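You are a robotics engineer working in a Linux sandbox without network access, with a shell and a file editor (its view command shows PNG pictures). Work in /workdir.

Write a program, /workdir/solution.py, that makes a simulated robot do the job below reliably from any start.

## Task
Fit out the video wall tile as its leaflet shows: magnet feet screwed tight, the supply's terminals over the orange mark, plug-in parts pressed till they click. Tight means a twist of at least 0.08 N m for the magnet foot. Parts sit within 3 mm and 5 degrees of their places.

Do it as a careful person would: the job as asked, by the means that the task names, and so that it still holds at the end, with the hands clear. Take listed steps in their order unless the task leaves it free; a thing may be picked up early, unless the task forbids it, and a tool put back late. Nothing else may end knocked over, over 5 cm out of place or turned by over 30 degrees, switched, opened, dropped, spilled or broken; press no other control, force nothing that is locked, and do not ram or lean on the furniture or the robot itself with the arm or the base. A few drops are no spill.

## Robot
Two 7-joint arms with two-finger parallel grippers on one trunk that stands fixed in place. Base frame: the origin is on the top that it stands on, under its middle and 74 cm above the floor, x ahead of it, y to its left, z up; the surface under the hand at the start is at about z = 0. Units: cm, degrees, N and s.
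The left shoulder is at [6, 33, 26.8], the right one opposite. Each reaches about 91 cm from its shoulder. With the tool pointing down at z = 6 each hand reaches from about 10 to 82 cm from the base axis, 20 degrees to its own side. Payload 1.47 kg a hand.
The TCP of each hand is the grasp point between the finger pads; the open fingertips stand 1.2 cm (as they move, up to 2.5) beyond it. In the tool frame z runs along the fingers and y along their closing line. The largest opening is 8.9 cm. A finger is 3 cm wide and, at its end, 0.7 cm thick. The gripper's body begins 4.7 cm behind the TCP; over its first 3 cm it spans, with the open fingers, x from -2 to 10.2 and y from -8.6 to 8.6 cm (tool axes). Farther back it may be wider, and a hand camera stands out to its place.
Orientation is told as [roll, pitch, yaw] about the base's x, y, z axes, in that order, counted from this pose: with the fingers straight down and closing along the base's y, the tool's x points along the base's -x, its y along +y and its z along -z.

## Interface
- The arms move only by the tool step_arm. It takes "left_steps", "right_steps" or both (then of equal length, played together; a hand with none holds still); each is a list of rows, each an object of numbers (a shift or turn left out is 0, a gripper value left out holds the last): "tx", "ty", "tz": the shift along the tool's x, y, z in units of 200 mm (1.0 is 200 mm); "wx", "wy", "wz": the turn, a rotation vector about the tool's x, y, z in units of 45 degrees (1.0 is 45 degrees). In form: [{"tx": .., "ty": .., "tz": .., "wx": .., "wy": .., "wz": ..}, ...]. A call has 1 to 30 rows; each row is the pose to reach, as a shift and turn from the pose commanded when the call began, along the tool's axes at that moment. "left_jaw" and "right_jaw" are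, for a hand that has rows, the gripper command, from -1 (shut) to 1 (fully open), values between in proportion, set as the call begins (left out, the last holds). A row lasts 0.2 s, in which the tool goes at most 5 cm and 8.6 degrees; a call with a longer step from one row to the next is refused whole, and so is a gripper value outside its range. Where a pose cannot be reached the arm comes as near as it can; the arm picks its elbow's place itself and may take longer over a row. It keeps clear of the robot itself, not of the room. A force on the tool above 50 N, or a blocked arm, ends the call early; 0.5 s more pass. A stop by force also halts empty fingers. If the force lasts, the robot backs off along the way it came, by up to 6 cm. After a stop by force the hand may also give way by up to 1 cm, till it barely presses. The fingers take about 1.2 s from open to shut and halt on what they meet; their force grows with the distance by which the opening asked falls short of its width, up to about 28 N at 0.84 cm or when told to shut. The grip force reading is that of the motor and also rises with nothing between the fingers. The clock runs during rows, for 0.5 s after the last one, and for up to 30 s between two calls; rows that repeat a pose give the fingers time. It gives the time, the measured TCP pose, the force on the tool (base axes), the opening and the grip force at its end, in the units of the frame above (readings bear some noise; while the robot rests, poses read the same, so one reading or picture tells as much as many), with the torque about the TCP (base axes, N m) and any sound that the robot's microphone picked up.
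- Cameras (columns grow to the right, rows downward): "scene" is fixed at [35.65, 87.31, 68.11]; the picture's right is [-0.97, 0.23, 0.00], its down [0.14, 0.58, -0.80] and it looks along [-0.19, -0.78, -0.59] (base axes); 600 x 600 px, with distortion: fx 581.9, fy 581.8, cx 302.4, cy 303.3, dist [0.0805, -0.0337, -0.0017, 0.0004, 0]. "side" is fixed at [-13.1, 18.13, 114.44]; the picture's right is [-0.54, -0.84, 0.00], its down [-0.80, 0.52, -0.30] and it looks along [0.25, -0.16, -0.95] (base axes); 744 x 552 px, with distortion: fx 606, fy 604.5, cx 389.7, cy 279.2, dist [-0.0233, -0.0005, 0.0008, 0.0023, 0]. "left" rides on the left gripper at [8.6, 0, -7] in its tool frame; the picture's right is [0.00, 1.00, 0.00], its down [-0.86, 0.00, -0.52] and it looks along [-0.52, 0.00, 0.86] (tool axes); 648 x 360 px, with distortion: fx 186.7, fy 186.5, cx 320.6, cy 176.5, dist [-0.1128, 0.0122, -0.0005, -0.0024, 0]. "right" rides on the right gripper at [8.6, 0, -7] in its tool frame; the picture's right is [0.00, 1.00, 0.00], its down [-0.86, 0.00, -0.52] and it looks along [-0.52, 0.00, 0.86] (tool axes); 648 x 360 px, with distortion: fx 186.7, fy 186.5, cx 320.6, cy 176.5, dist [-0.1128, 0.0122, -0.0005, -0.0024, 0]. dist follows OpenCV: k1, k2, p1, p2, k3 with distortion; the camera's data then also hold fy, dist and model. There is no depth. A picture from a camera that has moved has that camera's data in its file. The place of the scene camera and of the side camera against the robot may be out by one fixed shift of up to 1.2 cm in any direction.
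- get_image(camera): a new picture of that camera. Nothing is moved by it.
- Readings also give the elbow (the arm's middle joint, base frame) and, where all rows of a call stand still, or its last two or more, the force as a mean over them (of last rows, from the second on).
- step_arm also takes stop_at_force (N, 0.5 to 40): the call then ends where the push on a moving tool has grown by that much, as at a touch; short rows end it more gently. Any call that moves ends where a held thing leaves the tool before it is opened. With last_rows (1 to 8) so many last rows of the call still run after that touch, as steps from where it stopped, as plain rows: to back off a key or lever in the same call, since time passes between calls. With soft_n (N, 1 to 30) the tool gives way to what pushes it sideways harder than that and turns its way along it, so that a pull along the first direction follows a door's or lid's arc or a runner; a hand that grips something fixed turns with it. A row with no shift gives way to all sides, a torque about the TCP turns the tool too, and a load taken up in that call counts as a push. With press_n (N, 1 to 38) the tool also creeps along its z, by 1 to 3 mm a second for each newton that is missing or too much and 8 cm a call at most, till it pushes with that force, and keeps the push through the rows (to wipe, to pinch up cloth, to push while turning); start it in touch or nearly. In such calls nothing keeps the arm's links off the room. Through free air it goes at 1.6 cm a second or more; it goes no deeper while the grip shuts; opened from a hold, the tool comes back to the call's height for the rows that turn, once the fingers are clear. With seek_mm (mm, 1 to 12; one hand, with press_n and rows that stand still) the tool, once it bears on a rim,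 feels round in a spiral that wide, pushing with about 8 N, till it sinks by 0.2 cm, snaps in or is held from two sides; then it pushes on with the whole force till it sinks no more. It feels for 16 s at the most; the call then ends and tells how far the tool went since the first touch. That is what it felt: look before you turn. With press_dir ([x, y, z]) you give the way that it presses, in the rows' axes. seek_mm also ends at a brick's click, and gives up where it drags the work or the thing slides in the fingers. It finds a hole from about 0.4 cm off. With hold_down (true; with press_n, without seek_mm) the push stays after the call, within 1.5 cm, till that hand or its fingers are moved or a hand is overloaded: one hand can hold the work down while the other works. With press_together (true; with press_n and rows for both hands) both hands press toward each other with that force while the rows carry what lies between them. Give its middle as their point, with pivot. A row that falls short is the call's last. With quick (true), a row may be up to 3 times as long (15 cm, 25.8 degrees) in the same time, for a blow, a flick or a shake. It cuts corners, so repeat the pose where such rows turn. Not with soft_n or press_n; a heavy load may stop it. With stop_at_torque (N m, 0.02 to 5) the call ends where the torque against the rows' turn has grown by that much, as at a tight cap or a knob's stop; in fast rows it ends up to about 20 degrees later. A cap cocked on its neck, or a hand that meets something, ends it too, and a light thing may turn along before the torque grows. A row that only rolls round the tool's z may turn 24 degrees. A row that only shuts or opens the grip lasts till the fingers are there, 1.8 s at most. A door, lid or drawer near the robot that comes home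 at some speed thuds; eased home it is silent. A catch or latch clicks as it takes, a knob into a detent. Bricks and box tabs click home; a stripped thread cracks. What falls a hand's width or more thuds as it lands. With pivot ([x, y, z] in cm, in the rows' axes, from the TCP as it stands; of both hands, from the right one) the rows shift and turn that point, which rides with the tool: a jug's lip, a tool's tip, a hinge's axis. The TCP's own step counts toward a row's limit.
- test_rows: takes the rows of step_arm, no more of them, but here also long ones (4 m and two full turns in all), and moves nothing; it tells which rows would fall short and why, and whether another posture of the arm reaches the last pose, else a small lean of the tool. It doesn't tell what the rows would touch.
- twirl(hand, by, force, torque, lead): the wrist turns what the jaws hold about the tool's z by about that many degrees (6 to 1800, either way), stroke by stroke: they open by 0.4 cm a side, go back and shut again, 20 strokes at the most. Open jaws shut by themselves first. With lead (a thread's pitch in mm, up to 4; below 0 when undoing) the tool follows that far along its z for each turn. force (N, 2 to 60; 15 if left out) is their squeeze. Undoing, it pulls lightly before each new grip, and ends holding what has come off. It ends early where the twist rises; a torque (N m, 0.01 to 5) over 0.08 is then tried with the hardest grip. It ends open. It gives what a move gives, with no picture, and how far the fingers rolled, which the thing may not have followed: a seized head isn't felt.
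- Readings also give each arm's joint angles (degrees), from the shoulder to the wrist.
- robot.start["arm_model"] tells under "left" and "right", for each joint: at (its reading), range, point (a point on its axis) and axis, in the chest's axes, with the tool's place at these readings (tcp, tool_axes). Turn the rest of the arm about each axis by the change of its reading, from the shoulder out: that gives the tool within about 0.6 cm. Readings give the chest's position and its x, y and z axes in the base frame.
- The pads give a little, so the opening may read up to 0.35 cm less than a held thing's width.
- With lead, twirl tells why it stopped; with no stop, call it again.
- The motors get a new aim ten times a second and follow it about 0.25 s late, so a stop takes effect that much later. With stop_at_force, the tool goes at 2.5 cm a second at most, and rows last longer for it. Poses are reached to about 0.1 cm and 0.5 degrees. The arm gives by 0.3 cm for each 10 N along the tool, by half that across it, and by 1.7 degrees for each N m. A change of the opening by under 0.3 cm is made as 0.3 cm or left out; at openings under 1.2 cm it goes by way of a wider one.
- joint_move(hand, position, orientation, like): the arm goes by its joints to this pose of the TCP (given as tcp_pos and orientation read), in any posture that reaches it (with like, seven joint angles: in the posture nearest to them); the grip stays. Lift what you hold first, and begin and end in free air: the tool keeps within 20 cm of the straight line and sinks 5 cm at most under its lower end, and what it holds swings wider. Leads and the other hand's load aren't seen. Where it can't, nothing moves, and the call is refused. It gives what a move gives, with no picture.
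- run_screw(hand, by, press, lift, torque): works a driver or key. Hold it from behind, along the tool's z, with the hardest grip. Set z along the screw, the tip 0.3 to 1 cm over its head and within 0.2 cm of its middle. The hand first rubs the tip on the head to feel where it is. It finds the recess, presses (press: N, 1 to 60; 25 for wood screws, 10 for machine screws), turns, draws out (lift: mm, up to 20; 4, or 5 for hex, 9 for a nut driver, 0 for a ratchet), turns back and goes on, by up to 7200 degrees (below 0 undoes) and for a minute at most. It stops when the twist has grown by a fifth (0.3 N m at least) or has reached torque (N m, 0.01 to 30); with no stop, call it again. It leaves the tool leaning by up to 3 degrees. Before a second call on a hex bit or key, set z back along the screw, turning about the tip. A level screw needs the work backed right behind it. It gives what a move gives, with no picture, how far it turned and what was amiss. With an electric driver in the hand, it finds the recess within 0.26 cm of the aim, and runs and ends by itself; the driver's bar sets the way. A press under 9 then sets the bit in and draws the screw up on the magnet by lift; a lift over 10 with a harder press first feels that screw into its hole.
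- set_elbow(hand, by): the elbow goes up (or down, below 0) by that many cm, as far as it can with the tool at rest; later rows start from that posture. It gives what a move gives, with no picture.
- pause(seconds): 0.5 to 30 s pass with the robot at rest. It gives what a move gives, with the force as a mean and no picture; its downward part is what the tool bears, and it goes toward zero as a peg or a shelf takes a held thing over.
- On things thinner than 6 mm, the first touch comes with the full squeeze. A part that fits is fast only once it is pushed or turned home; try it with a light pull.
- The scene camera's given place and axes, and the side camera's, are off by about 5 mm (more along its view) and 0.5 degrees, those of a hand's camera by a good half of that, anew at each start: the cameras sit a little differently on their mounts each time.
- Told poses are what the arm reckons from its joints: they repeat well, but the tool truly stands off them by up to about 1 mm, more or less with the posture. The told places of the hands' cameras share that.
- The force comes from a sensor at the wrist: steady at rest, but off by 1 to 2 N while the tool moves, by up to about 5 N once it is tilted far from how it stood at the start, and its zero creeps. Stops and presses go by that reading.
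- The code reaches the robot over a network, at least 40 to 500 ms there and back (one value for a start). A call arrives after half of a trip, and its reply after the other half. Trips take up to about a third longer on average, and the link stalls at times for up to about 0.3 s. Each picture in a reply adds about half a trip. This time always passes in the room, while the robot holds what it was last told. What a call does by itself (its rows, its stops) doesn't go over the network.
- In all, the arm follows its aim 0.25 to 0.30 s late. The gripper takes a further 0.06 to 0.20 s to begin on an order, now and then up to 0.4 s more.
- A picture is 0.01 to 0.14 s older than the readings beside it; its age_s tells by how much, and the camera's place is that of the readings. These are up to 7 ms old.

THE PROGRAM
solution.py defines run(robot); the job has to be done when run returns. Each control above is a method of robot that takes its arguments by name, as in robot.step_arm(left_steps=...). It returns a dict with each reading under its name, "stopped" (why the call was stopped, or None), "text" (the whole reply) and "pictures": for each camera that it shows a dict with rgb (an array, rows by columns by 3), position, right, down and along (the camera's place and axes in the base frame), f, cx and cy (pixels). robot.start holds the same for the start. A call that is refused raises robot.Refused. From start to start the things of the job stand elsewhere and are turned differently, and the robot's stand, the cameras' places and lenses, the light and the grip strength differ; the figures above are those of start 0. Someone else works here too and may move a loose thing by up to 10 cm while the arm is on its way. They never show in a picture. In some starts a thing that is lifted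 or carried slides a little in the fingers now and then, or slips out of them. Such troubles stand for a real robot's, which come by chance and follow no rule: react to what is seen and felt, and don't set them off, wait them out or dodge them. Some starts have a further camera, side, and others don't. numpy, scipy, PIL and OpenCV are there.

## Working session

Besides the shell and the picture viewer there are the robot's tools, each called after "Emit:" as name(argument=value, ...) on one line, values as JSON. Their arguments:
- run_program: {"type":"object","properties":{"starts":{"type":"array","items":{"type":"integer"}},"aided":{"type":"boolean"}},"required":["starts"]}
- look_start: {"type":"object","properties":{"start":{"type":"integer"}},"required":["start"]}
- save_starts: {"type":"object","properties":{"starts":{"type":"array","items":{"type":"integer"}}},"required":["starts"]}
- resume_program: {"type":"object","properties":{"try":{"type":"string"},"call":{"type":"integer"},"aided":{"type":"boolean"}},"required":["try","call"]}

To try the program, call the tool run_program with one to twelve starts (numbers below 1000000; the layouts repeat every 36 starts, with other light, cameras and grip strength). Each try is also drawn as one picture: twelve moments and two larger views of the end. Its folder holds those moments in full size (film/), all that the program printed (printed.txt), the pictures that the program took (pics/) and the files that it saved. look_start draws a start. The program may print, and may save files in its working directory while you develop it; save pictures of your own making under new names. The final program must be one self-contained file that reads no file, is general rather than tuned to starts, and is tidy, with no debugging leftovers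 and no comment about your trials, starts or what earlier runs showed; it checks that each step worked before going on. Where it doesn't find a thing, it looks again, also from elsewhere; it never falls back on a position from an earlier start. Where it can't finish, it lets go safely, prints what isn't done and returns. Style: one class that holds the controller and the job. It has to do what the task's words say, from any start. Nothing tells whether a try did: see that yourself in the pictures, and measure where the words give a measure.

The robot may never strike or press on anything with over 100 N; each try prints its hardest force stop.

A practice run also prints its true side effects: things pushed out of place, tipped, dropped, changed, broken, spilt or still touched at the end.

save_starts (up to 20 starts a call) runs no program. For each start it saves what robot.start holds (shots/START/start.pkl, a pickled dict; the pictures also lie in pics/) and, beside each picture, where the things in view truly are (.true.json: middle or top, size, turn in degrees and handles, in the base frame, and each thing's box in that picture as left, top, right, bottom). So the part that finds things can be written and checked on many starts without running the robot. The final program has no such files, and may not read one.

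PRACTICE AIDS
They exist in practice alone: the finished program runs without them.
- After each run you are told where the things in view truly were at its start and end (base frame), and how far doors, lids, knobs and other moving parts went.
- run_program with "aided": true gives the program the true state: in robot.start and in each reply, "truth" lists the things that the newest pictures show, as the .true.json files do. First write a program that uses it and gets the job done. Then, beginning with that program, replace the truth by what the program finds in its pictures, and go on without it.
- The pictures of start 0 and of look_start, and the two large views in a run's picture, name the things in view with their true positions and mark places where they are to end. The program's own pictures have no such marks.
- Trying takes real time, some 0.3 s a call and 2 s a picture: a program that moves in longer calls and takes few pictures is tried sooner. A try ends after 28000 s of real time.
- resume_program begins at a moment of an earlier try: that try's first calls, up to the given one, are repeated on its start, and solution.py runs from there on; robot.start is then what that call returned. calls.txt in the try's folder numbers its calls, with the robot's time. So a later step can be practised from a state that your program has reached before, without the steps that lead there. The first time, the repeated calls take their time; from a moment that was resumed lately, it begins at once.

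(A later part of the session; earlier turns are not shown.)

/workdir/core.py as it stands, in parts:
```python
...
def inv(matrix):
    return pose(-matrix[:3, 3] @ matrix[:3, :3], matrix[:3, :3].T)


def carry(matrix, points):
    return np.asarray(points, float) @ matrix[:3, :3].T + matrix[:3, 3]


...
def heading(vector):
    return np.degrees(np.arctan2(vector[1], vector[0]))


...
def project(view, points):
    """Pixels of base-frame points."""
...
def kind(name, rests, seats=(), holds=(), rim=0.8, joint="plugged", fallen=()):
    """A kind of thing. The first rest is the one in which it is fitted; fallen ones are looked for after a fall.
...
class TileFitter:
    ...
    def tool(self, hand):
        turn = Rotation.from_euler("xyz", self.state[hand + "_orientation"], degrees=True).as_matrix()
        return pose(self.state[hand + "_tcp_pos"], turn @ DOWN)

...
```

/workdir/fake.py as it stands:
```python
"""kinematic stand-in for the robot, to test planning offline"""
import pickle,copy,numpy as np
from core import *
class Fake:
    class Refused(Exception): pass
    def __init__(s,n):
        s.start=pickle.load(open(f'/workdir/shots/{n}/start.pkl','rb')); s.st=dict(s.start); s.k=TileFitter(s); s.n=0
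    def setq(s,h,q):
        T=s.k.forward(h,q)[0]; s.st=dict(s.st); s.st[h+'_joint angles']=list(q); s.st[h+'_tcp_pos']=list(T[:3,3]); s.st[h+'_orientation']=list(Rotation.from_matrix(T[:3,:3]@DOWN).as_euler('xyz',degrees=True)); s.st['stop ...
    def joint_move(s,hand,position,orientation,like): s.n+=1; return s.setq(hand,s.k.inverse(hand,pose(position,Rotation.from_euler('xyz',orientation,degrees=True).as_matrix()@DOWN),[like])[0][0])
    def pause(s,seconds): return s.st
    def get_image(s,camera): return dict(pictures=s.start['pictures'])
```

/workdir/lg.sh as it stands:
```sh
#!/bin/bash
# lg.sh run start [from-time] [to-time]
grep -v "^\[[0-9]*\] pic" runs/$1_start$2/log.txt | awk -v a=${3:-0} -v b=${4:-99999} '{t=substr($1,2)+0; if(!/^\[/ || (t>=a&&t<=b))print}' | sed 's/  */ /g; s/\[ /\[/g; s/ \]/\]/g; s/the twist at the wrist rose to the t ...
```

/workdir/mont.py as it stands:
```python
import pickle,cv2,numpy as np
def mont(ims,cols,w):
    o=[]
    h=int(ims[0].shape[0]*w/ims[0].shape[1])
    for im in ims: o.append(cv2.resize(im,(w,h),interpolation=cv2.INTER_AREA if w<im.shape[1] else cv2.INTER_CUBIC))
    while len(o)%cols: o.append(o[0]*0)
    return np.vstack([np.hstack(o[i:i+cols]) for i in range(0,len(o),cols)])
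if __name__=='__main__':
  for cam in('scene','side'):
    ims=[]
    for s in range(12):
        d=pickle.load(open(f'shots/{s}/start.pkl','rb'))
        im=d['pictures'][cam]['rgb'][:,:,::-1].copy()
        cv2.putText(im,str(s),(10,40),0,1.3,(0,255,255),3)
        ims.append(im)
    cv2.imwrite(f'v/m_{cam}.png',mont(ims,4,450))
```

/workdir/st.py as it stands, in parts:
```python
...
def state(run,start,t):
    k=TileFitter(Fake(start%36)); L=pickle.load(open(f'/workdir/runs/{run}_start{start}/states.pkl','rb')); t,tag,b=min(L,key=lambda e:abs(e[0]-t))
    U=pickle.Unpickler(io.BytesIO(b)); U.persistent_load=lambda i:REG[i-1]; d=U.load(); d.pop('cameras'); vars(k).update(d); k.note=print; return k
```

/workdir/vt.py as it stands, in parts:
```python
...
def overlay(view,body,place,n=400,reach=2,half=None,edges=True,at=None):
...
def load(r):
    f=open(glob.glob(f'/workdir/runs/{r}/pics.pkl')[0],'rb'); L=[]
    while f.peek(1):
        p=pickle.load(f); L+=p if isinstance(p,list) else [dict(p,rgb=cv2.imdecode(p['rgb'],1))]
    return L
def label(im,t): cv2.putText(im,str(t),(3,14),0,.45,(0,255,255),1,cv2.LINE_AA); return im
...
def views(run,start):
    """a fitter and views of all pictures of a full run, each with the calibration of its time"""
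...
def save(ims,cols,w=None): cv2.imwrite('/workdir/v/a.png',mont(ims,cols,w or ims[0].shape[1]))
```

```bash
cd /workdir && ./lg.sh 035 51 | grep -A4 "\-\- locating pin" | cut -c1-110 | head -24; cat t45.py vt.py st.py
```

```text
from vt import *
ims=[]
for s,L in eval(sys.argv[2]):
    k,V=views(sys.argv[1],s)
    for t0,t1,pt in L:
        for v in V:
            if t0<=v.rd['time']<=t1 and v.tag in('examine','take'):
                c=project(v,np.array([pt]))[0]; d=np.linalg.norm(v.camera[:3,3]-pt); half=3.2*187/d; n=190; kk=n/(2*half)
                im=cv2.warpAffine(v.rgb[:,:,::-1],np.array([[kk,0,n/2-kk*c[0]],[0,kk,n/2-kk*c[1]]]),(n,n),flags=cv2.INTER_CUBIC)
                ims.append(label(im,f"{s} {v.rd['time']:.0f} {v.tag[:2]}"))
    del V
save(ims,8)
"""dev helpers for vision tests"""
import pickle,sys,glob,time,os
os.system('cd /workdir && python3 -c "import glob;open(\'core.py\',\'w\').write(\'\'.join(open(f).read() for f in sorted(glob.glob(\'src/*.py\'))))"')
from core import *
import core
from mont import mont
np.set_printoptions(precision=2,suppress=True,linewidth=170)
NOM=pose((8.65,0,-7.1),axes((0,1,0),(-.5175,0,.8557)))
def toolof(rd,h): return pose(rd[h+'_tcp_pos'],Rotation.from_euler('xyz',rd[h+'_orientation'],degrees=True).as_matrix()@DOWN)
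def mkview(p,mount=NOM,gain=1.,rd=None,h=None):
    rd=rd or p['rd']; h=h or p['cam']; T=toolof(rd,h)
    rgb=cv2.GaussianBlur(np.float32(p['rgb']),(0,0),.5)*np.float32(gain)
    return Record(rgb=p['rgb'],tones=tone(rgb),camera=T@mount,tool=T,hand=h,width=rd[h+'_width'],focal=np.array([p['f'],p['fy']]),centre=np.array([p['cx'],p['cy']]),lens=p['dist'],size=np.array([648,360]),screens=[(gripper_shape(rd[h+'_width']),T)],balls=np.zeros((0,4)))
def overlay(view,body,place,n=400,reach=2,half=None,edges=True,at=None):
    uv=project(view,carry(place,body.corners)); c=(uv.min(0)+uv.max(0))/2 if at is None else np.array(at); half=half or (uv.max(0)-uv.min(0)).max()/2+6
    k=n/(2*half); M=np.array([[-k,0,n/2+k*c[0]],[0,-k,n/2+k*c[1]]])
    im=cv2.warpAffine(view.rgb[:,:,::-1],M,(n,n),flags=cv2.INTER_CUBIC); im=((im/255)**.75*290).clip(0,255).astype(np.uint8)
    e=find_edges(view,body,place,reach) if edges else None
    if e:
        px=project(view,carry(place,e.points)); q=px+e.across*e.offset[:,None]
        for a,b,t in zip(px@M[:,:2].T+M[:,2],q@M[:,:2].T+M[:,2],e.trust):
            cv2.circle(im,tuple(np.int32(a*16)),20,(255,0,255),-1,cv2.LINE_AA,4)
            if t>.3: cv2.line(im,tuple(np.int32(a*16)),tuple(np.int32(b*16)),(0,255,0),1,cv2.LINE_AA,4)
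    return im
def load(r):
    f=open(glob.glob(f'/workdir/runs/{r}/pics.pkl')[0],'rb'); L=[]
    while f.peek(1):
        p=pickle.load(f); L+=p if isinstance(p,list) else [dict(p,rgb=cv2.imdecode(p['rgb'],1))]
    return L
def label(im,t): cv2.putText(im,str(t),(3,14),0,.45,(0,255,255),1,cv2.LINE_AA); return im
def vec(T): return np.r_[T[:3,3],Rotation.from_matrix(T[:3,:3]).as_rotvec(degrees=True)]
from scipy.optimize import least_squares
from scipy.spatial import cKDTree
def bundle(build,x0,sig,obs,reaches=(3,2,1.5,1.5),names=None):
    """build(x)->dict of bodies ; obs(x)->list of (bodykey, place, view). Gauss-Newton on x with prior sig"""
    x=np.array(x0,float); sig=np.array(sig,float)
    for reach in reaches:
        B=build(x); O=obs(x); E=[]
        for k,T,v in O:
            e=find_edges(v,B[k],T,reach)
            if e:
                key=np.c_[B[k].points,B[k].owners]; e.idx=cKDTree(key).query(np.c_[e.points,e.owners])[1]
            E.append(e)
        def res(x,B2=None):
            B2=B2 or build(x)
            if any(len(B2[k].points)!=len(B[k].points) for k in B): return None
            return np.concatenate([(project(v,carry(T,B2[k].points[e.idx]))*e.across).sum(1)-e.goal for (k,T,v),e in zip(obs(x),E) if e])
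        r=res(x); J=[]
        for i in range(len(x)):
            for h in(1e-3,-1e-3):
                d=np.zeros(len(x));d[i]=h; r2=res(x+d)
                if r2 is not None: J.append((r2-r)/h); break
            else: J.append(0*r)
        J=np.array(J).T; w0=np.concatenate([e.trust*e.length for e in E if e])
        for sp in(.6*reach,.4*reach,.3*reach,.3*reach,.3*reach):
            W=J.T*w0/(1+(r/sp)**2); d=-np.linalg.solve(W@J+np.diag(1/sig**2),W@r+(x-x0)/sig**2); x=x+d; r=r+J@d
    print('median res',np.median(abs(r[w0>0])).round(3),'support',np.average(abs(r)<1,weights=w0).round(2))
    return x
def revw(v,mount): return Record(**{**vars(v),'camera':v.tool@mount})
def tw(x): return twist(np.r_[x[:3],np.radians(x[3:6])])
def replay(run,start):
    """a fitter with the run's calibration, and views of all its pictures"""
    from fake import Fake
    d=glob.glob(f'/workdir/runs/{run}_start{start}')[0]; P=pickle.load(open(d+'/pics.pkl','rb')); c=pickle.load(open(d+'/cal.pkl','rb'))
    k=TileFitter(Fake(start%36)); k.tile=c[0]; k.leaflet=c[0]@pose((15.9,0,0))
    for h in HANDS: k.cameras[h].mount,k.cameras[h].gain=c[1][h]
    V=[]
    for p in P:
        k.state=p['rd']; h=p['cam']; v=k.viewpoint(h,k.joints(h),k.joints(OTHER[h]),k.tool(h))
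        v.rgb=np.clip(p['rgb']*k.cameras[h].gain,0,255).astype(np.uint8); v.tones=k.develop(h,cv2.GaussianBlur(np.float32(p['rgb']),(0,0),.5)); v.tag=p['tag']; v.truth=p['truth']; v.rd=p['rd']; V.append(v)
    return k,V
def zoom(v,X,half,n=300):
    X=np.array(X,float); d=unit(X-v.camera[:3,3]); ex=unit(np.cross(d,(0,1,0.01))*-1); ey=np.cross(d,ex)
    a=(np.arange(n)+.5)/n*2*half-half; A,B=np.meshgrid(a,a)
    uv=np.float32(project(v,X+A[...,None]*ex+B[...,None]*ey))
    return cv2.remap(v.rgb,uv[...,0],uv[...,1],cv2.INTER_CUBIC)[:,:,::-1].copy()
def bestviews(V,X,n=2):
    X=np.array(X,float); W=[v for v in V if visible(v,X[None])[0]]
    return sorted(W,key=lambda v:np.linalg.norm(v.camera[:3,3]-X))[:n]
K={k.name:k for k in PARTS+HOLDERS}
def views(run,start):
    """a fitter and views of all pictures of a full run, each with the calibration of its time"""
    from fake import Fake
    P=load(f'{run}_start{start}'); k=TileFitter(Fake(start%36)); V=[]
    for p in P:
        k.state=p['rd']; h=p['cam']
        if 'mount' in p: k.cameras[h].mount,k.cameras[h].gain,k.tile,k.leaflet=p['mount'],p['gain'],p['tile'],p['leaflet']
        v=k.viewpoint(h,k.joints(h),k.joints(OTHER[h]),k.tool(h)); v.focal=np.array([p['f'],p['fy']]); v.centre=np.array([p['cx'],p['cy']]); v.lens=p['dist']
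        v.rgb=np.clip(p['rgb']*k.cameras[h].gain,0,255).astype(np.uint8); v.tones=k.develop(h,cv2.GaussianBlur(np.float32(p['rgb']),(0,0),.5)); v.tag=p['tag']; v.truth=p['truth']; v.rd=p['rd']; v.p=p
        th=lambda L:[Record(kind=K[n],body=K[n].body,place=T) for n,T in L]
        v.fitted,v.holders=th(p.get('fitted',[])),th(p.get('holders',[])); V.append(v)
    return k,V
def save(ims,cols,w=None): cv2.imwrite('/workdir/v/a.png',mont(ims,cols,w or ims[0].shape[1]))
from vt import *
from fake import Fake
import io
REG=[o for k in PARTS+HOLDERS for o in [k,k.body,*k.rests,*k.fallen,*[r.body for r in k.rests+k.fallen],*k.seats,*k.grasps]]
def state(run,start,t):
    k=TileFitter(Fake(start%36)); L=pickle.load(open(f'/workdir/runs/{run}_start{start}/states.pkl','rb')); t,tag,b=min(L,key=lambda e:abs(e[0]-t))
    U=pickle.Unpickler(io.BytesIO(b)); U.persistent_load=lambda i:REG[i-1]; d=U.load(); d.pop('cameras'); vars(k).update(d); k.note=print; return kgrep: warning: stray \ before -
```

```bash
cd /workdir && export OMP_NUM_THREADS=1 OPENBLAS_NUM_THREADS=1; ./lg.sh 035 51 | grep "pin\|take .* \(0.54\|2.9\|1.24\) " | cut -c1-110 | head; python3 t45.py 044 "[(51,[(240,290,(44.3,3.6,.6))]),(63,[(150,335,(42.2,-18.2,.6))])]"; python3 - <<'E'
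from vt import *
for p in load('044_start63'):
    if 150<p['rd']['time']<340: print(round(p['rd']['time']),p['tag'],[(t['centre'],t.get('turn'),t['tilt']) for t in p['truth'] if t['name']=='locating pin'])
E
```

```text
[1718] not fitted: foot (1), hub board (1), receiving card (1), hub cover (1), power supply (1), power inlet (
158 examine [([42.2, -18.3, 0.6], None, 90), ([16.4, 0.6, 0.7], None, 90)]
162 examine [([42.2, -18.3, 0.6], None, 90), ([16.4, 0.6, 0.7], None, 90)]
170 take [([42.2, -18.3, 0.6], None, 90), ([16.4, 0.6, 0.7], None, 90)]
186 examine [([42.2, -18.4, 0.6], None, 90), ([16.4, 0.6, 0.7], None, 90)]
192 examine [([42.2, -18.4, 0.6], None, 90), ([16.4, 0.6, 0.7], None, 90)]
197 take [([42.2, -18.4, 0.6], None, 90), ([16.4, 0.6, 0.7], None, 90)]
222 hand_over [([42.2, -18.4, 0.6], None, 90), ([24.6, -16.6, 9.9], None, 45)]
224 hand_over [([42.2, -18.4, 0.6], None, 90), ([24.6, -16.6, 9.9], None, 45)]
251 sight [([47.1, 6.3, 7.5], None, 1)]
313 examine [([42.2, -18.4, 0.6], None, 90), ([47.0, 6.1, 4.1], None, 6)]
318 examine [([42.2, -18.4, 0.6], None, 90), ([47.0, 6.1, 4.1], None, 6)]
331 take [([42.2, -18.4, 0.6], None, 90), ([47.0, 6.1, 4.1], None, 6)]
```

View /workdir/v/a.png

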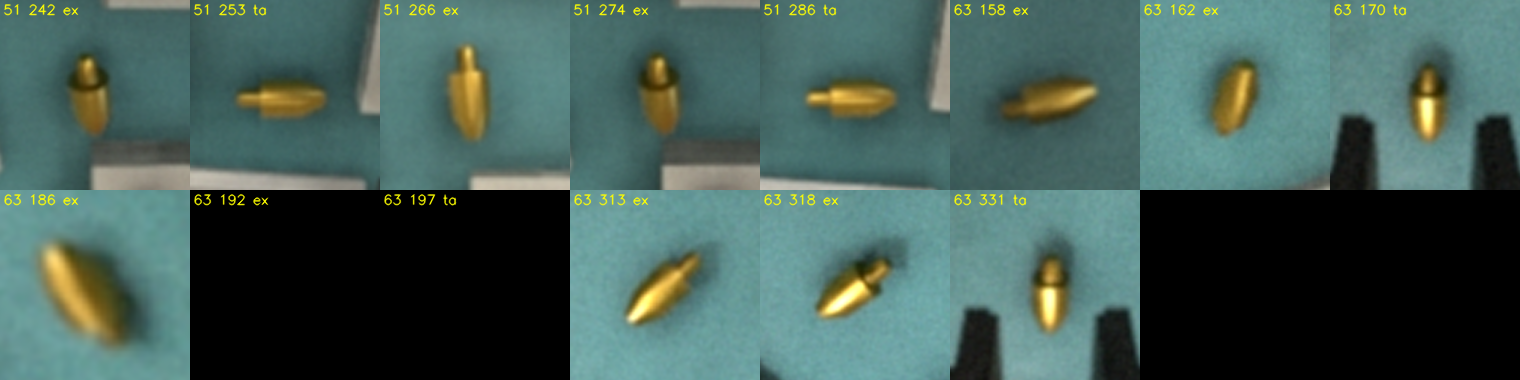

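```bash
cd /workdir && export OMP_NUM_THREADS=1 OPENBLAS_NUM_THREADS=1; cat > t47.py <<'E'
from st import *
ims=[]
for s,t,t0,t1 in [(63,340,310,335),(51,262,240,255)]:
    k=state('044',s,t); _,V=views('044',s)
    part=min([p for p in k.loose if p.kind.name=='locating pin'],key=lambda p:-p.like); print(part.place.round(2), part.tilted)
    for v in V:
        if t0<=v.rd['time']<=t1:
            ims.append(label(overlay(v,part.body,part.place,300),f"{s} {v.rd['time']:.0f}"))
            if v.tag=='take':
                print('tool',v.tool.round(2)); print('in tool',carry(inv(v.tool)@part.place,[(0,0,0),(0,0,.8),(0,0,2.9)])); print('tile',carry(inv(k.tile)@part.place,[(0,0,0),(0,0,2.9)]))
save(ims,6)
E
python3 t47.py
```

```text
[[  0.66   0.    -0.75  43.13]
 [ -0.75   0.    -0.66 -17.65]
 [  0.     1.     0.     0.62]
 [  0.     0.     0.     1.  ]] False
tool [[  0.73   0.68   0.    43.88]
 [  0.68  -0.73   0.   -16.67]
 [  0.     0.    -1.     8.77]
 [  0.     0.     0.     1.  ]]
in tool [[-1.25  0.21  8.14]
 [-2.05  0.19  8.14]
 [-4.15  0.14  8.13]]
tile [[  6.52 -18.84   0.62]
 [  4.34 -20.75   0.62]]
[[-1.    0.   -0.09 44.57]
 [-0.09 -0.    1.    2.03]
 [ 0.    1.    0.    0.62]
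 [ 0.    0.    0.    1.  ]] False
tool [[-1.   -0.09 -0.   44.49]
 [-0.09  1.   -0.    3.57]
 [ 0.    0.   -1.    8.76]
 [ 0.    0.    0.    1.  ]]
in tool [[ 0.02 -1.54  8.14]
 [ 0.03 -0.74  8.14]
 [ 0.04  1.36  8.14]]
tile [[13.07 16.16  0.62]
 [12.81 19.05  0.62]]
```

View /workdir/v/a.png

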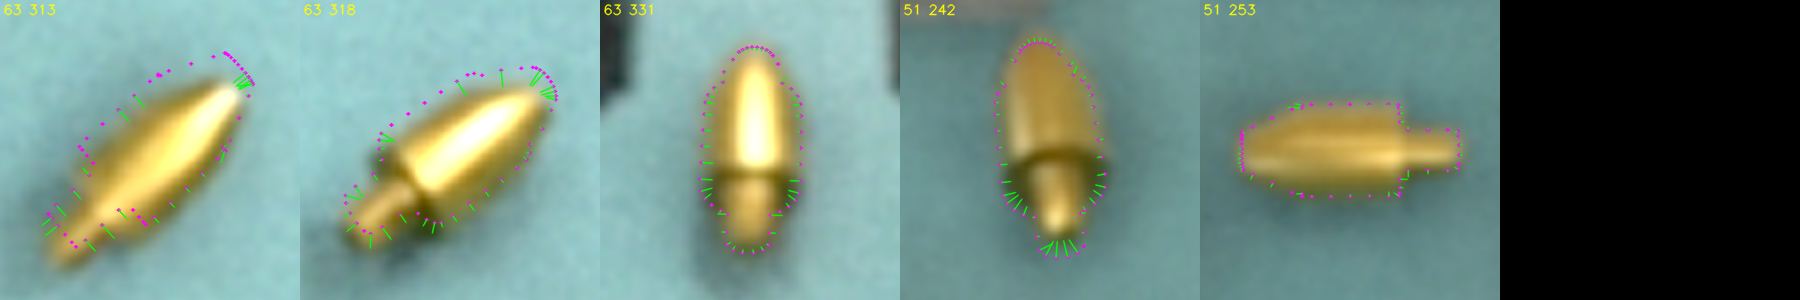

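```bash
cd /workdir && export OMP_NUM_THREADS=1 OPENBLAS_NUM_THREADS=1; cat > t48.py <<'E'
import pickle,glob,sys,numpy as np
np.set_printoptions(precision=2,suppress=True,linewidth=170)
for s in (38,51,63,81,99):
  for d in sorted(glob.glob(f'runs/0[34]*_start{s}')):
    try: f=open(d+'/pics.pkl','rb')
    except: continue
    M={}; n={'left':0,'right':0}; i=0
    while f.peek(1) and i<90:
        p=pickle.load(f); i+=1
        if isinstance(p,dict) and 'mount' in p: M[p['cam']]=p['mount']; n[p['cam']]+=1
    print(d[5:],*[(h[0],(M[h][:3,3]-(8.6,0,-7))) for h in sorted(M)])
E
python3 t48.py | sed 's/array//g'
```

```text
035_start38 ('l', ([-0.24,  0.11,  0.17])) ('r', ([-0.07, -0.05, -0.18]))
043_start38 ('l', ([-0.27,  0.11,  0.19])) ('r', ([-0.06, -0.05, -0.18]))
035_start51 ('l', ([-0.02,  0.11,  0.15])) ('r', ([-0.27,  0.2 ,  0.52]))
041_start51 ('l', ([-0.01,  0.11,  0.15])) ('r', ([-0.27,  0.2 ,  0.52]))
042_start51 ('l', ([-0.01,  0.11,  0.16])) ('r', ([-0.26,  0.2 ,  0.52]))
043_start51 ('l', ([-0.01,  0.11,  0.16])) ('r', ([-0.26,  0.2 ,  0.52]))
044_start51 ('l', ([-0.01,  0.11,  0.16])) ('r', ([-0.26,  0.2 ,  0.52]))
041_start63 ('l', ([ 0.05, -0.06,  0.58])) ('r', ([-0.06,  0.13,  0.09]))
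043_start63 ('l', ([ 0.05, -0.07,  0.58])) ('r', ([-0.07,  0.13,  0.09]))
044_start63 ('l', ([ 0.06, -0.06,  0.56])) ('r', ([-0.06,  0.13,  0.09]))
035_start81 ('l', ([ 0.24,  0.11, -0.49])) ('r', ([ 0.2 , -0.03, -0.36]))
043_start81 ('l', ([ 0.24,  0.11, -0.49])) ('r', ([ 0.21, -0.02, -0.36]))
035_start99 ('l', ([ 0.13, -0.09, -0.21])) ('r', ([-0.35,  0.09,  0.33]))
043_start99 ('l', ([ 0.12, -0.09, -0.21])) ('r', ([-0.35,  0.09,  0.33]))
```

```bash
cd /workdir && grep -A1 "take .* \(0.54\|2.9\) " runs/035_*/log.txt | grep -v "^--" | sed 's/runs.035_start//; s/.log.txt//' | cut -c1-75 | paste - - | cut -c1-130 | head -30; for s in 38 45 51 63 81 99; do echo -n "$s: "; grep " top " runs/043_start$s/log.txt | awk '{printf "%s%s ", substr($3,1,1),$4}' | cut -c1-150; echo; done
```

```text
42:[3278] take left give 0.54 2.04 [0.05 1.18] 0.95 0.22	42-[3300] pic 192 hand_over r
42:[3413] take left give 0.54 2.04 [0.07 0.5 ] 0.93 1.32	42-[3439] pic 201 hand_over r
73:[2051] take left give 0.54 2.04 [0.16 0.98] 0.95 0.0	73-[2078] pic 80 hand_over r
73:[2198] take left give 0.54 2.04 [0.12 0.21] 0.92 1.81	73-[2232] pic 86 hand_over r
81:[2250] take left move 2.9 4.4 [0.12 0.11] 0.92 1.51	81-[2270] -- locating pin
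81:[2288] take left give 0.54 2.04 [0.11 0.65] 0.91 0.08	81-[2316] pic 99 hand_over r
81:[2405] take left move 2.9 4.4 [0.04 0.17] 0.85 0.7	81-[2427] -- locating pin
81:[2444] take left give 0.54 2.04 [0.13 1.14] 0.91 0.07	81-[2461]   LOST in joint_move [array([ 22.94, -62.41,  38.74]), array([2
81:[2482] take left move 2.9 4.4 [0.13 0.4 ] 0.93 0.7	81-[2502] -- locating pin
81:[2520] take left give 0.54 2.04 [0.13 0.79] 0.91 0.07	81-[2543] pic 114 hand_over r
81:[2724] take left move 1.4 2.9 [0.04 0.15] 0.93 2.0	81-[2742]   LOST in joint_move [array([ 23.09, -62.4 ,  38.78]), array([51.
81:[2769] take right fit 1.4 2.9 [0.14 0.17] 0.93 0.0	81-[2790] pic 129 sight r
81:[2834] take right fit 1.4 2.9 [0.09 0.05] 0.92 2.08	81-[2843]   LOST in step_arm [array([59.95,  2.16,  9.71]), array([22.97, 6
81:[3192] take left move 1.4 2.9 [0.03 0.14] 0.94 2.02	81-[3218] -- carrying handle
81:[3246] take right fit 1.4 2.9 [0.1  0.22] 0.93 0.0	81-[3268] pic 165 sight r
81:[3308] take right fit 1.4 2.9 [0.04 0.09] 0.92 0.0	81-[3325] pic 169 sight r
81:[3368] take right fit 1.4 2.9 [0.05 0.33] 0.92 0.72	81-[3387] pic 173 sight r
81:[3506] take right fit 1.4 2.9 [0.03 0.1 ] 0.92 1.77	81-[3520] refused right [43.81 -7.23 28.41] [ 66.4  -28.75 -21.35 152.31  7
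81:[3572] take right fit 1.4 2.9 [0.06 0.06] 0.93 0.0	81-[3592] pic 190 sight r
81:[3638] take left move 1.4 2.9 [0.11 0.2 ] 0.92 1.88	81-[3664] -- carrying handle
81:[3689] take right fit 1.4 2.9 [0.13 0.17] 0.92 0.0	81-[3707] pic 197 sight r
81:[3745] take right fit 1.4 2.9 [0.05 0.05] 0.93 0.13	81-[3764] pic 201 sight r
81:[3803] take right fit 1.4 2.9 [0.07 0.1 ] 0.93 0.57	81-[3822] pic 205 sight r
81:[3939] take right fit 1.4 2.9 [0.05 0.02] 0.92 2.08	81-[3958] pic 218 sight r
81:[4024] take left move 1.4 2.9 [0.07 0.03] 0.92 1.45	81-[4048] -- carrying handle
81:[4077] take right fit 1.4 2.9 [0.17 0.35] 0.92 0.0	81-[4097] pic 226 sight r
38: r0.54 r0.55 l0.06 r0.12 

45: r0.08 r0.08 l0.21 r0.56 

51: r0.5 r0.5 l0.6 l0.15 r0.37 l0.44 l0.15 r0.06 

63: r0.53 r0.54 l0.79 r0.09 r0.69 l0.25 r0.09 l0.38 l0.46 

81: r0.56 l0.49 r0.69 r0.1 r0.52 

99: r0.51 l-0.41 l-0.42 l-0.49 l0.09 l0.47 
```

```bash
cd /workdir && export OMP_NUM_THREADS=1 OPENBLAS_NUM_THREADS=1; cat > t47.py <<'E'
from st import *
k=state('044',51,262); _,V=views('044',51); ims=[]
print([(h.kind.name,carry(inv(k.tile),h.place[:3,3]),heading((inv(k.tile)@h.place)[:3,0]).round(),round(h.like,2)) for h in k.holders])
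for v in V:
    if 240<=v.rd['time']<=255:
        im=v.rgb[:,:,::-1].copy()
        for h in k.holders+k.loose:
            for p in project(v,carry(h.place,h.body.points)): cv2.circle(im,tuple(np.int32(p.clip(-9,999))),0,(0,0,255),-1)
        ims.append(cv2.resize(im[:300,100:560],None,fx=1.7,fy=1.7))
save(ims,2)
E
python3 t47.py
```

```text
[('magnet holder', array([-7.7 , 27.29,  0.  ]), np.float64(0.0), 0.92)]
```

View /workdir/v/a.png

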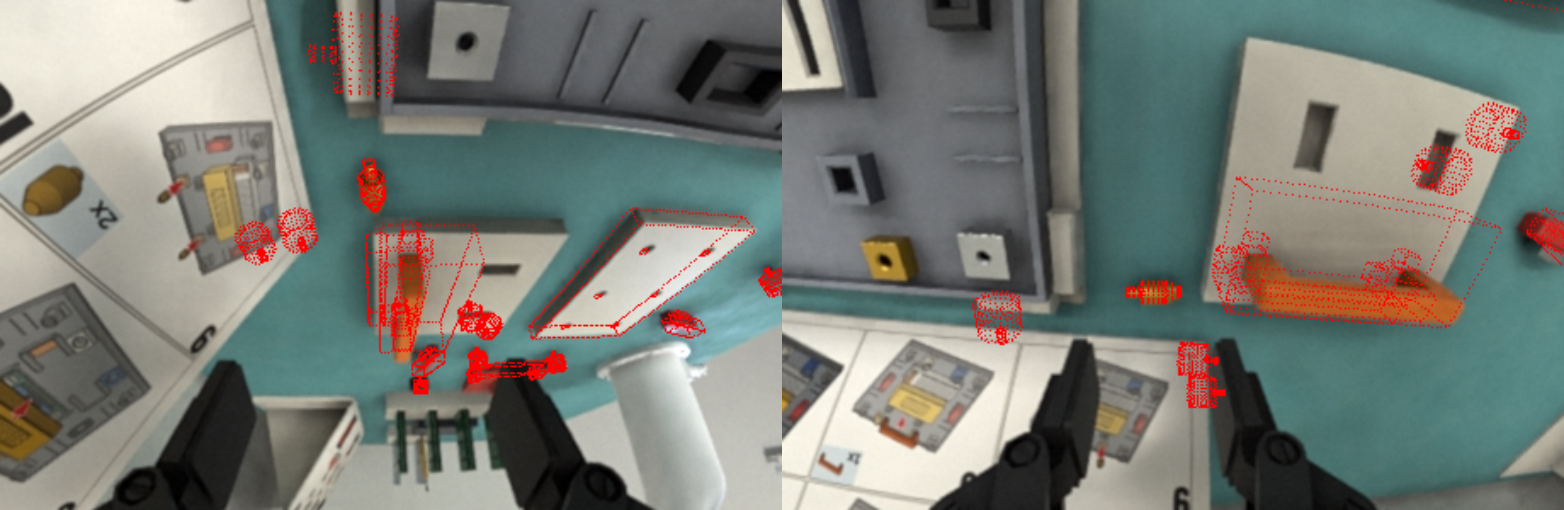

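```bash
cd /workdir && cat src/b_vision.py
```

```text
# ---------------------------------------------------------------------- shapes and how they look

def tone(rgb):
    """Two hue values that shade hardly changes, and brightness."""
    red, green, blue = np.moveaxis(np.asarray(rgb, np.float32), -1, 0)
    total = red + green + blue + 30
    return np.stack([3 * (red - green) / total, 1.5 * (red + green - 2 * blue) / total, np.sqrt(total / 400)], -1)


def is_table(tones):
    return (tones[..., 0] < -0.18) & (tones[..., 0] > -0.6) & (tones[..., 1] > -0.4) & (tones[..., 1] < 0.05)


PALETTE = dict(table=(100, 150, 148), white=(190, 192, 186), silver=(152, 157, 152), grey=(105, 105, 108),
               steel=(80, 104, 104), dark=(68, 69, 69), black=(35, 36, 36), red=(186, 70, 64), orange=(210, 125, 62),
               yellow=(205, 168, 57), gold=(148, 128, 62), blue=(60, 100, 165), green=(45, 77, 56))
TONES = {name: tone(rgb) for name, rgb in PALETTE.items()}
LEVEL = 1.2


def prisms(colour, outline, low, high, taper, at):
    """Convex solids: an outline drawn up from low to high at each of some places."""
    return [(colour, np.c_[outline + place, np.full(len(outline), low)],
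             np.c_[outline * taper + place, np.full(len(outline), high)]) for place in np.reshape(at, (-1, 2))]


def slab(colour, half_x, half_y, low, high, at=(0, 0)):
    return prisms(colour, np.array([(1, 1), (-1, 1), (-1, -1), (1, -1)]) * (half_x, half_y), low, high, 1, at)


def drum(colour, radius, low, high, at=(0, 0), taper=1.0):
    angles = np.linspace(0, 2 * np.pi, 24 if radius > 0.5 else 12, endpoint=False)
    return prisms(colour, np.c_[np.cos(angles), np.sin(angles)] * radius * 1.005, low, high, taper, at)


def mirrored(x, y):
    return sorted({(x, y), (-x, y), (x, -y), (-x, -y)})


def both(x, y):
    return (x, y), (x, -y)


def shape(*groups, spacing=0.3):
    """Faces and edge samples of a thing made of convex solids. Solids without a colour only hide others."""
    solids = [solid for group in groups for solid in group]
    normals, offsets, starts, samples = [], [], [], []
    for index, (colour, lower, upper) in enumerate(solids):
        first, count = len(normals), len(lower)
        sides = unit(np.cross(np.roll(lower, -1, 0) - lower, upper - lower))
        normals += [*sides, (0, 0, -1), (0, 0, 1)]
        offsets += [*(sides * lower).sum(1), -lower[0, 2], upper[0, 2]]
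        starts.append(first)
        for side in range(count if colour else 0):
            for start, end, face in ((lower[side], lower[(side + 1) % count], count),
                                     (upper[side], upper[(side + 1) % count], count + 1),
                                     (lower[side], upper[side], (side - 1) % count)):
                pieces = int(np.ceil(np.linalg.norm(end - start) / spacing - 0.2))
                samples += [(*(start + (end - start) * (piece + 0.5) / pieces), *(end - start) / pieces,
                             index, first + side, first + face) for piece in range(pieces)]
    samples, corners = np.reshape(samples, (-1, 9)), np.vstack([np.vstack(solid[1:]) for solid in solids])
    boxes = [(lower.min(0), upper.max(0)) for _, lower, upper in solids if upper[0, 2] > lower[0, 2] + 0.05]
    low, high = max(boxes, key=lambda box: np.prod(box[1] - box[0]))
    core = low + (high - low) * np.array(list(itertools.product((0.25, 0.75), repeat=3)))
    return Record(normals=np.float32(normals), offsets=np.float32(offsets), starts=starts, corners=corners,
                  points=samples[:, :3], tangents=samples[:, 3:6], owners=samples[:, 6].astype(int),
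                  faces=samples[:, 7:].astype(int), middle=(corners.min(0) + corners.max(0)) / 2,
                  radius=np.linalg.norm(np.ptp(corners, axis=0)) / 2, boxes=boxes, core=core,
                  tones=np.array([TONES.get(solid[0], (np.nan,) * 3) for solid in solids] + [(np.nan,) * 3]))


def around(body, point, radius):
    """A body of whose outlines only those near a point count."""
    near = np.linalg.norm(body.points - point, axis=1) < radius
    return Record(**{**vars(body), **{name: getattr(body, name)[near] for name in ("points", "tangents", "owners", "faces")}})


def cast(body, eye, points):
    """The first solid on each ray from the eye through a point (or -1), and how far along it is met (point = 1)."""
    room = body.offsets - body.normals @ np.float32(eye)
    slope = np.float32(points - eye) @ body.normals.T
    slope[slope == 0] = 1e-9
    meets = room / slope
    enters = np.maximum.reduceat(np.where(slope < 0, meets, -np.inf), body.starts, axis=1)
    leaves = np.minimum.reduceat(np.where(slope > 0, meets, np.inf), body.starts, axis=1)
    enters[(enters > leaves) | (leaves < 0)] = np.inf
    depth = enters.min(axis=1)
    return np.where(np.isfinite(depth), enters.argmin(axis=1), -1), depth


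def gripper_shape(width):
    """What hides things from the hand's own camera, in the tool frame."""
    tip, inner = tip_depth(width), width / 2
    return shape(slab(None, 1.55, 0.4, tip - 4, tip - 0.05, both(0, inner + 0.38)),
                 slab(None, 1.5, 0.4, tip - 4.4, tip - 0.7, both(0, inner + 1.05)),
                 slab(None, 1.8, 3.3, -7, tip - 3.7, both(0, inner + 3.4)), slab(None, 2.7, 5.6, -14, -4.4))


def top_view(body, rest, scale, margin):
    """A body from above, in a square picture: its tones, where it lies, and where it or a margin round it lies."""
    reach = int((np.linalg.norm(carry(rest, body.corners)[:, :2], axis=1).max() + margin) * scale) + 1
    fine = (np.arange(3 * (2 * reach + 1)) - 3 * reach - 1) / (3 * scale)
    points = np.stack([*np.meshgrid(fine, fine), np.zeros((len(fine),) * 2)], -1)
    hit = np.array([cast(body, carry(inv(rest), (0, 0, 300)), carry(inv(rest), row))[0] for row in points])
    counts = (ndimage.distance_transform_edt(hit < 0) <= 3 * scale * margin) & ((hit < 0) | (body.tones[hit, 2] > 0))
    layers = np.dstack([np.nan_to_num(body.tones[hit]), body.tones[hit, 2] > 0, counts])
    return cv2.resize(np.float32(layers), (2 * reach + 1,) * 2, interpolation=cv2.INTER_AREA)


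# ---------------------------------------------------------------------- pictures

def project(view, points):
    """Pixels of base-frame points."""
    local = (points - view.camera[:3, 3]) @ view.camera[:3, :3]
    x, y = np.moveaxis(local[..., :2] / np.maximum(local[..., 2:], 0.01), -1, 0).clip(-4, 4)
    k1, k2, p1, p2, k3 = view.lens
    square = x * x + y * y
    gain = 1 + square * (k1 + square * (k2 + square * k3))
    return np.stack([x * gain + 2 * p1 * x * y + p2 * (square + 2 * x * x),
                     y * gain + p1 * (square + 2 * y * y) + 2 * p2 * x * y], -1) * view.focal + view.centre


def sample(image, pixels):
    pixels = np.float32(pixels)
    return cv2.remap(image, pixels[..., 0], pixels[..., 1], cv2.INTER_LINEAR, borderMode=cv2.BORDER_REPLICATE)


def visible(view, points):
    """Which points lie in the picture with no part of the robot or the leaflet before them."""
    pixels = project(view, points)
    shown = ((pixels > 5) & (pixels < view.size - 6)).all(-1)
    eye = view.camera[:3, 3]
    for body, place in view.screens:
        shown[shown] = cast(body, carry(inv(place), eye), carry(inv(place), points[shown]))[1] > 0.98
    sight, to_balls = np.float32(points[shown] - eye), np.float32(view.balls[:, :3] - eye)
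    along = unit(sight).astype(np.float32) @ to_balls.T
    shown[shown] = ~(((to_balls ** 2).sum(1) - along ** 2 < view.balls[:, 3] ** 2) & (along > 0)
                     & (along < np.linalg.norm(sight, axis=1)[:, None])).any(1)
    return shown


def find_edges(view, body, place, reach):
    """Looks for the body's outlines in a picture, up to reach pixels to either side of where they should be."""
    eye = carry(inv(place), view.camera[:3, 3])
    normals = body.normals[body.faces]
    facing = (normals * (body.points - eye)[:, None]).sum(-1) < 0
    kept = np.flatnonzero(facing[:, 0] != facing[:, 1])
    kept = kept[visible(view, carry(place, body.points[kept]))]
    points, tangents = body.points[kept], body.tangents[kept]
    outward = unit(np.cross(tangents, points - eye)) * np.linalg.norm(points - eye, axis=1)[:, None] / view.focal[0]
    outward *= np.sign((outward * normals[kept].sum(1)).sum(1))[:, None]
    inner, outer = cast(body, eye, points - outward)[0], cast(body, eye, points + outward)[0]
    clear = (inner == body.owners[kept]) & (body.tones[inner] != body.tones[outer]).any(1)
    clear &= (outer < 0) | np.isfinite(body.tones[outer, 0])
    if clear.sum() < 4:
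        return None
    points, tangents, outward, inner, outer = (values[clear] for values in (points, tangents, outward, inner, outer))
    pixels = project(view, carry(place, points))
    along = (project(view, carry(place, points + 0.1 * tangents)) - pixels) * 10
    across = unit(along[:, ::-1] * (1, -1))
    across *= np.sign((across * (project(view, carry(place, points + outward)) - pixels)).sum(1))[:, None]
    steps = np.arange(-reach - 1.25, reach + 1.3, 0.5)
    profile = np.mean([sample(view.tones, (pixels + shift * along)[:, None] + across[:, None] * steps[:, None])
                       for shift in (-0.33, 0, 0.33)], axis=0)
    behind = sample(view.tones, (pixels + across * (reach + 1.5))[:, None])[:, 0]
    contrast = body.tones[inner] - np.where(outer[:, None] < 0, behind, body.tones[outer])
    slope = ((profile[:, :-3] - profile[:, 3:]) * unit(contrast)[:, None]).sum(-1)
    steps = steps[:-3] + 0.75
    best = (slope * (1 - 0.3 * (steps / reach) ** 2))[:, 1:-1].argmax(1) + 1
    before, peak, after = (slope[np.arange(len(best)), best + shift] for shift in (-1, 0, 1))
    offset = steps[best] + np.clip(0.25 * (before - after) / np.minimum(before - 2 * peak + after, -1e-6), -0.5, 0.5)
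    return Record(view=view, points=points, across=across, goal=(pixels * across).sum(1) + offset, offset=offset,
                  length=np.minimum(np.linalg.norm(along, axis=1), 5), owners=inner,
                  trust=np.clip((peak - 0.02) / 0.08, 0, 1) * (np.maximum(before, after) < 1.1 * peak))


def align(body, place, views, freedom, turned=np.eye(3), reaches=(4, 3, 2, 1.5)):
    """Moves a body till its outlines lie on the pictures' edges.

    freedom says how far it may shift along and turn about the axes `turned`. Returns the pose and the
    share of the outline that was found.
    """
    frame = pose(carry(place, body.middle), turned)
    scale = np.r_[freedom[:3], np.radians(freedom[3:])]
    amount, support = np.zeros(6), 0.0

    def moved(by):
        return frame @ twist(by * scale) @ inv(frame) @ place

    def misses(by):
        now = moved(by)
        return np.concatenate([(project(edge.view, carry(now, edge.points)) * edge.across).sum(1) - edge.goal
                               for edge in edges])

    for reach in reaches:
        edges = [edge for edge in (find_edges(view, body, moved(amount), reach) for view in views) if edge]
        if not edges:
            return place, 0.0
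        trust, length = (np.concatenate([getattr(edge, name) for edge in edges]) for name in ("trust", "length"))
        miss = misses(amount)
        jacobian = np.column_stack([(misses(amount + nudge) - miss) / 0.01 for nudge in 0.01 * np.eye(6)])
        for spread in (0.6 * reach, 0.4 * reach, 0.3 * reach, 0.3 * reach):
            weighted = jacobian.T * trust * length / (1 + (miss / spread) ** 2)
            change = -np.linalg.solve(weighted @ jacobian + np.eye(6), weighted @ miss + amount)
            amount, miss = amount + change, miss + jacobian @ change
        support = float(np.average(trust * (np.abs(miss) < 1), weights=length))
    return moved(amount), support


def backdrop(eye, known, points):
    """The tones that the table and the known things would show through some points, and how high they lie."""
    tones, depth = np.tile(TONES["table"], (len(points), 1)), np.full(len(points), np.inf)
    rays = unit(points - eye)
    for thing in known:
        near = np.flatnonzero(np.linalg.norm(np.cross(rays, middle(thing) - eye), axis=1) < thing.body.radius)
        hit, met = cast(thing.body, carry(inv(thing.place), eye), carry(inv(thing.place), points[near]))
        front = (met < depth[near]) & (thing.body.tones[hit, 2] > 0)
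        tones[near[front]], depth[near[front]] = thing.body.tones[hit[front]], met[front]
    return tones, np.where(np.isfinite(depth), eye[2] + (points[:, 2] - eye[2]) * np.minimum(depth, 9), 0)


def scan(view, known, centre, size, within=None):
    """A level square of a picture: how it differs from what the table and the known things alone would show."""
    eye, corner = view.camera[:3, 3], np.array(centre[:2]) - size / 2
    steps = (np.arange(5 * size) + 0.5) / 5
    points = np.stack([*np.meshgrid(corner[0] + steps, corner[1] + steps), np.full((5 * size,) * 2, LEVEL)], -1)
    coarse = points[2::5, 2::5].reshape(-1, 3)
    distance = np.linalg.norm(coarse - eye, axis=1)
    shown = (((eye[2] - LEVEL) / distance) ** 3 > 0.25) & visible(view, coarse) & (within is None or within(coarse))
    shown = cv2.resize(np.float32(shown).reshape(size, size), (5 * size,) * 2) > 0.7
    expected, surface = backdrop(eye, known, points.reshape(-1, 3))
    expected = cv2.GaussianBlur(expected.reshape(points.shape), (0, 0), 0.8)
    return Record(view=view, corner=corner, size=size, expected=expected, surface=surface.reshape(shown.shape),
                  points=points, change=(sample(view.tones, project(view, points)) - expected) * shown[..., None])


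def since(old, patch, added):
    """A scan in which only that counts which has turned up since an older picture from the same place.

    Over things known to have been added, it stays as it is.
    """
    pixels, square = project(old, patch.points), np.ones((3, 3), np.uint8)
    now, before = sample(patch.view.tones, project(patch.view, patch.points)), sample(old.tones, pixels)
    fresh = now - np.clip(now, sample(cv2.erode(old.tones, square), pixels), sample(cv2.dilate(old.tones, square), pixels))
    strange, was_strange = (cv2.GaussianBlur(np.linalg.norm(difference * (1, 1, 0.5), axis=-1), (0, 0), 1.2)
                            for difference in (patch.change, before - patch.expected))
    covered = backdrop(patch.view.camera[:3, 3], added, patch.points.reshape(-1, 3))[1].reshape(strange.shape) > 0
    inside, outside = (ndimage.binary_erosion(area, square, 3)[..., None] for area in (covered, ~covered))
    return Record(**{**vars(patch), "expected": np.where(inside, patch.expected, before),
                     "change": patch.change * inside + fresh * outside * (strange > 0.6 * was_strange)[..., None]})


def search(patch, rest, least):
    """Places in a scan that look like a thing at rest, each with a score and with how much of the scan it explains."""
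    eye, pad = patch.view.camera[:3, 3], len(rest.picture) // 2
    change, expected = (cv2.copyMakeBorder(
        cv2.resize(layer, (patch.size * rest.scale,) * 2, interpolation=cv2.INTER_AREA), *[pad] * 4, border)
        for layer, border in ((patch.change, cv2.BORDER_CONSTANT), (patch.expected, cv2.BORDER_REPLICATE)))
    mixed, energy = np.dstack([change, -(change * expected).sum(-1)]), (change ** 2).sum(-1)
    zoom = (eye[2] - LEVEL) / (eye[2] - rest.height - min(patch.surface[(5 * patch.size // 2,) * 2], 2.4))
    turned = np.array([cv2.warpAffine(rest.picture, cv2.getRotationMatrix2D((pad, pad), -yaw, zoom),
                                      rest.picture.shape[:2]) for yaw in rest.yaws])
    contrast = (turned[..., :3] ** 2).sum() / len(turned) + cv2.matchTemplate(
        np.dstack([expected, (expected ** 2).sum(-1)]),
        (turned[..., :4] * turned[..., 3:4]).mean(0) * np.float32([-2, -2, -2, 1]), cv2.TM_CCORR)
    overlaps = [cv2.matchTemplate(mixed, layers[..., :4].copy(), cv2.TM_CCORR) for layers in turned]
    scores = [2 * overlap / (cv2.matchTemplate(energy + 0.004, layers[..., 4].copy(), cv2.TM_CCORR) + contrast)
              for overlap, layers in zip(overlaps, turned)]
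    best, finds = np.max(scores, axis=0), []
    for row, column in np.argwhere((best == ndimage.maximum_filter(best, pad)) & (best > least)):
        turn = np.argmax([score[row, column] for score in scores])
        ground = patch.surface[row * 5 // rest.scale, column * 5 // rest.scale]
        point = np.r_[patch.corner + (np.array([column, row]) + 0.5) / rest.scale, LEVEL]
        point += (eye - point) * (ground + rest.height - LEVEL) / (eye[2] - LEVEL)
        finds.append(Record(kind=rest.kind, rest=rest, body=rest.body, view=patch.view, score=best[row, column],
                            gain=(2 * overlaps[turn] - contrast)[row, column] / rest.scale ** 2,
                            place=flat(*point[:2], ground, rest.yaws[turn]) @ rest.pose))
    return sorted(finds, key=lambda find: -find.score)


def middle(thing):
    return carry(thing.place, thing.body.middle)


def blocks_of(things):
    return [block(thing.place, *box) for thing in things for box in thing.body.boxes]


def likeness(view, body, place, known):
    """How well a picture shows the body at a place, and not round it: 1 at best, 0 if it is hidden."""
    eye, centre = view.camera[:3, 3], carry(place, body.middle)
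    facing = axes(np.cross(view.camera[:3, 1], centre - eye), centre - eye)
    steps = np.linspace(-1, 1, int(np.clip(14 * body.radius, 36, 64))) * (body.radius + 0.7)
    grid = centre + np.stack(np.meshgrid(steps, steps), -1) @ facing[:, :2].T
    points = grid.reshape(-1, 3)
    hit, depth = cast(body, carry(inv(place), eye), carry(inv(place), points))
    shown = visible(view, eye + (points - eye) * np.minimum(depth, 1)[:, None])
    away, nearest = ndimage.distance_transform_edt((hit < 0).reshape(grid.shape[:2]), steps[1] - steps[0],
                                                   return_indices=True)
    wanted = body.tones[hit.reshape(away.shape)[tuple(nearest)].ravel()]
    shown &= wanted[:, 2] > 0
    inside, around = shown & (hit >= 0), shown & (away.ravel() > 0.15) & (away.ravel() < 0.8)
    if inside.sum() < 0.35 * (hit >= 0).sum() or around.sum() < 10:
        return 0.0
    seen, ground = sample(view.tones, project(view, grid)).reshape(-1, 3), backdrop(eye, known, points)[0]
    ground += np.median((seen - ground)[around], axis=0)
    seen, wanted = seen - ground, wanted - ground
    contrast = (wanted ** 2).sum(1)
    agreement = np.maximum(2 * (seen * wanted).sum(1) / ((seen ** 2).sum(1) + contrast + 1e-3), 0)
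    weight = contrast / (contrast + 0.03) + 1e-6
    return float(np.average(agreement[inside], weights=weight[inside])
                 * (1 - np.average(agreement[around] ** 2, weights=weight[around])))
```

```bash
cd /workdir && export OMP_NUM_THREADS=1 OPENBLAS_NUM_THREADS=1; cat > t49.py <<'E'
from st import *
for d in sorted(glob.glob('runs/0[34]*/states.pkl')):
    run,s=d.split('/')[1].split('_start'); s=int(s)
    if run in('035','043','041','042'):
        try: k=state(run,s,0)
        except Exception as e: print(run,s,'x'); continue
        print(run,s,s%36,[(h.kind.name[0],float(round(h.like,2))) for h in k.holders],end=' | ')
E
python3 t49.py; df -h /workdir | tail -1; ls runs | sed 's/_start/ /' | awk '{a[$1]=a[$1]" "$2} END{for(k in a)print k":"a[k]}' | sort | tail -14
```

```text
/dev/vda        252G  6.9G   75G   9% /
031: 45
032: 45
033: 45
034: 45
035: 38 40 42 43 46 51 73 80 81 84 93 99
036: 40
037: 46
038: 46
039: 46
040: 46
041: 40 45 46 48 51 57 63 80
042: 40 48 51 80
043: 38 45 51 63 81 99
044: 51 63Traceback (most recent call last):
  File "/workdir/t49.py", line 7, in <module>
    print(run,s,s%36,[(h.kind.name[0],float(round(h.like,2))) for h in k.holders],end=' | ')
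                       ^^^^^^^^^^^
AttributeError: 'types.SimpleNamespace' object has no attribute 'name'
```

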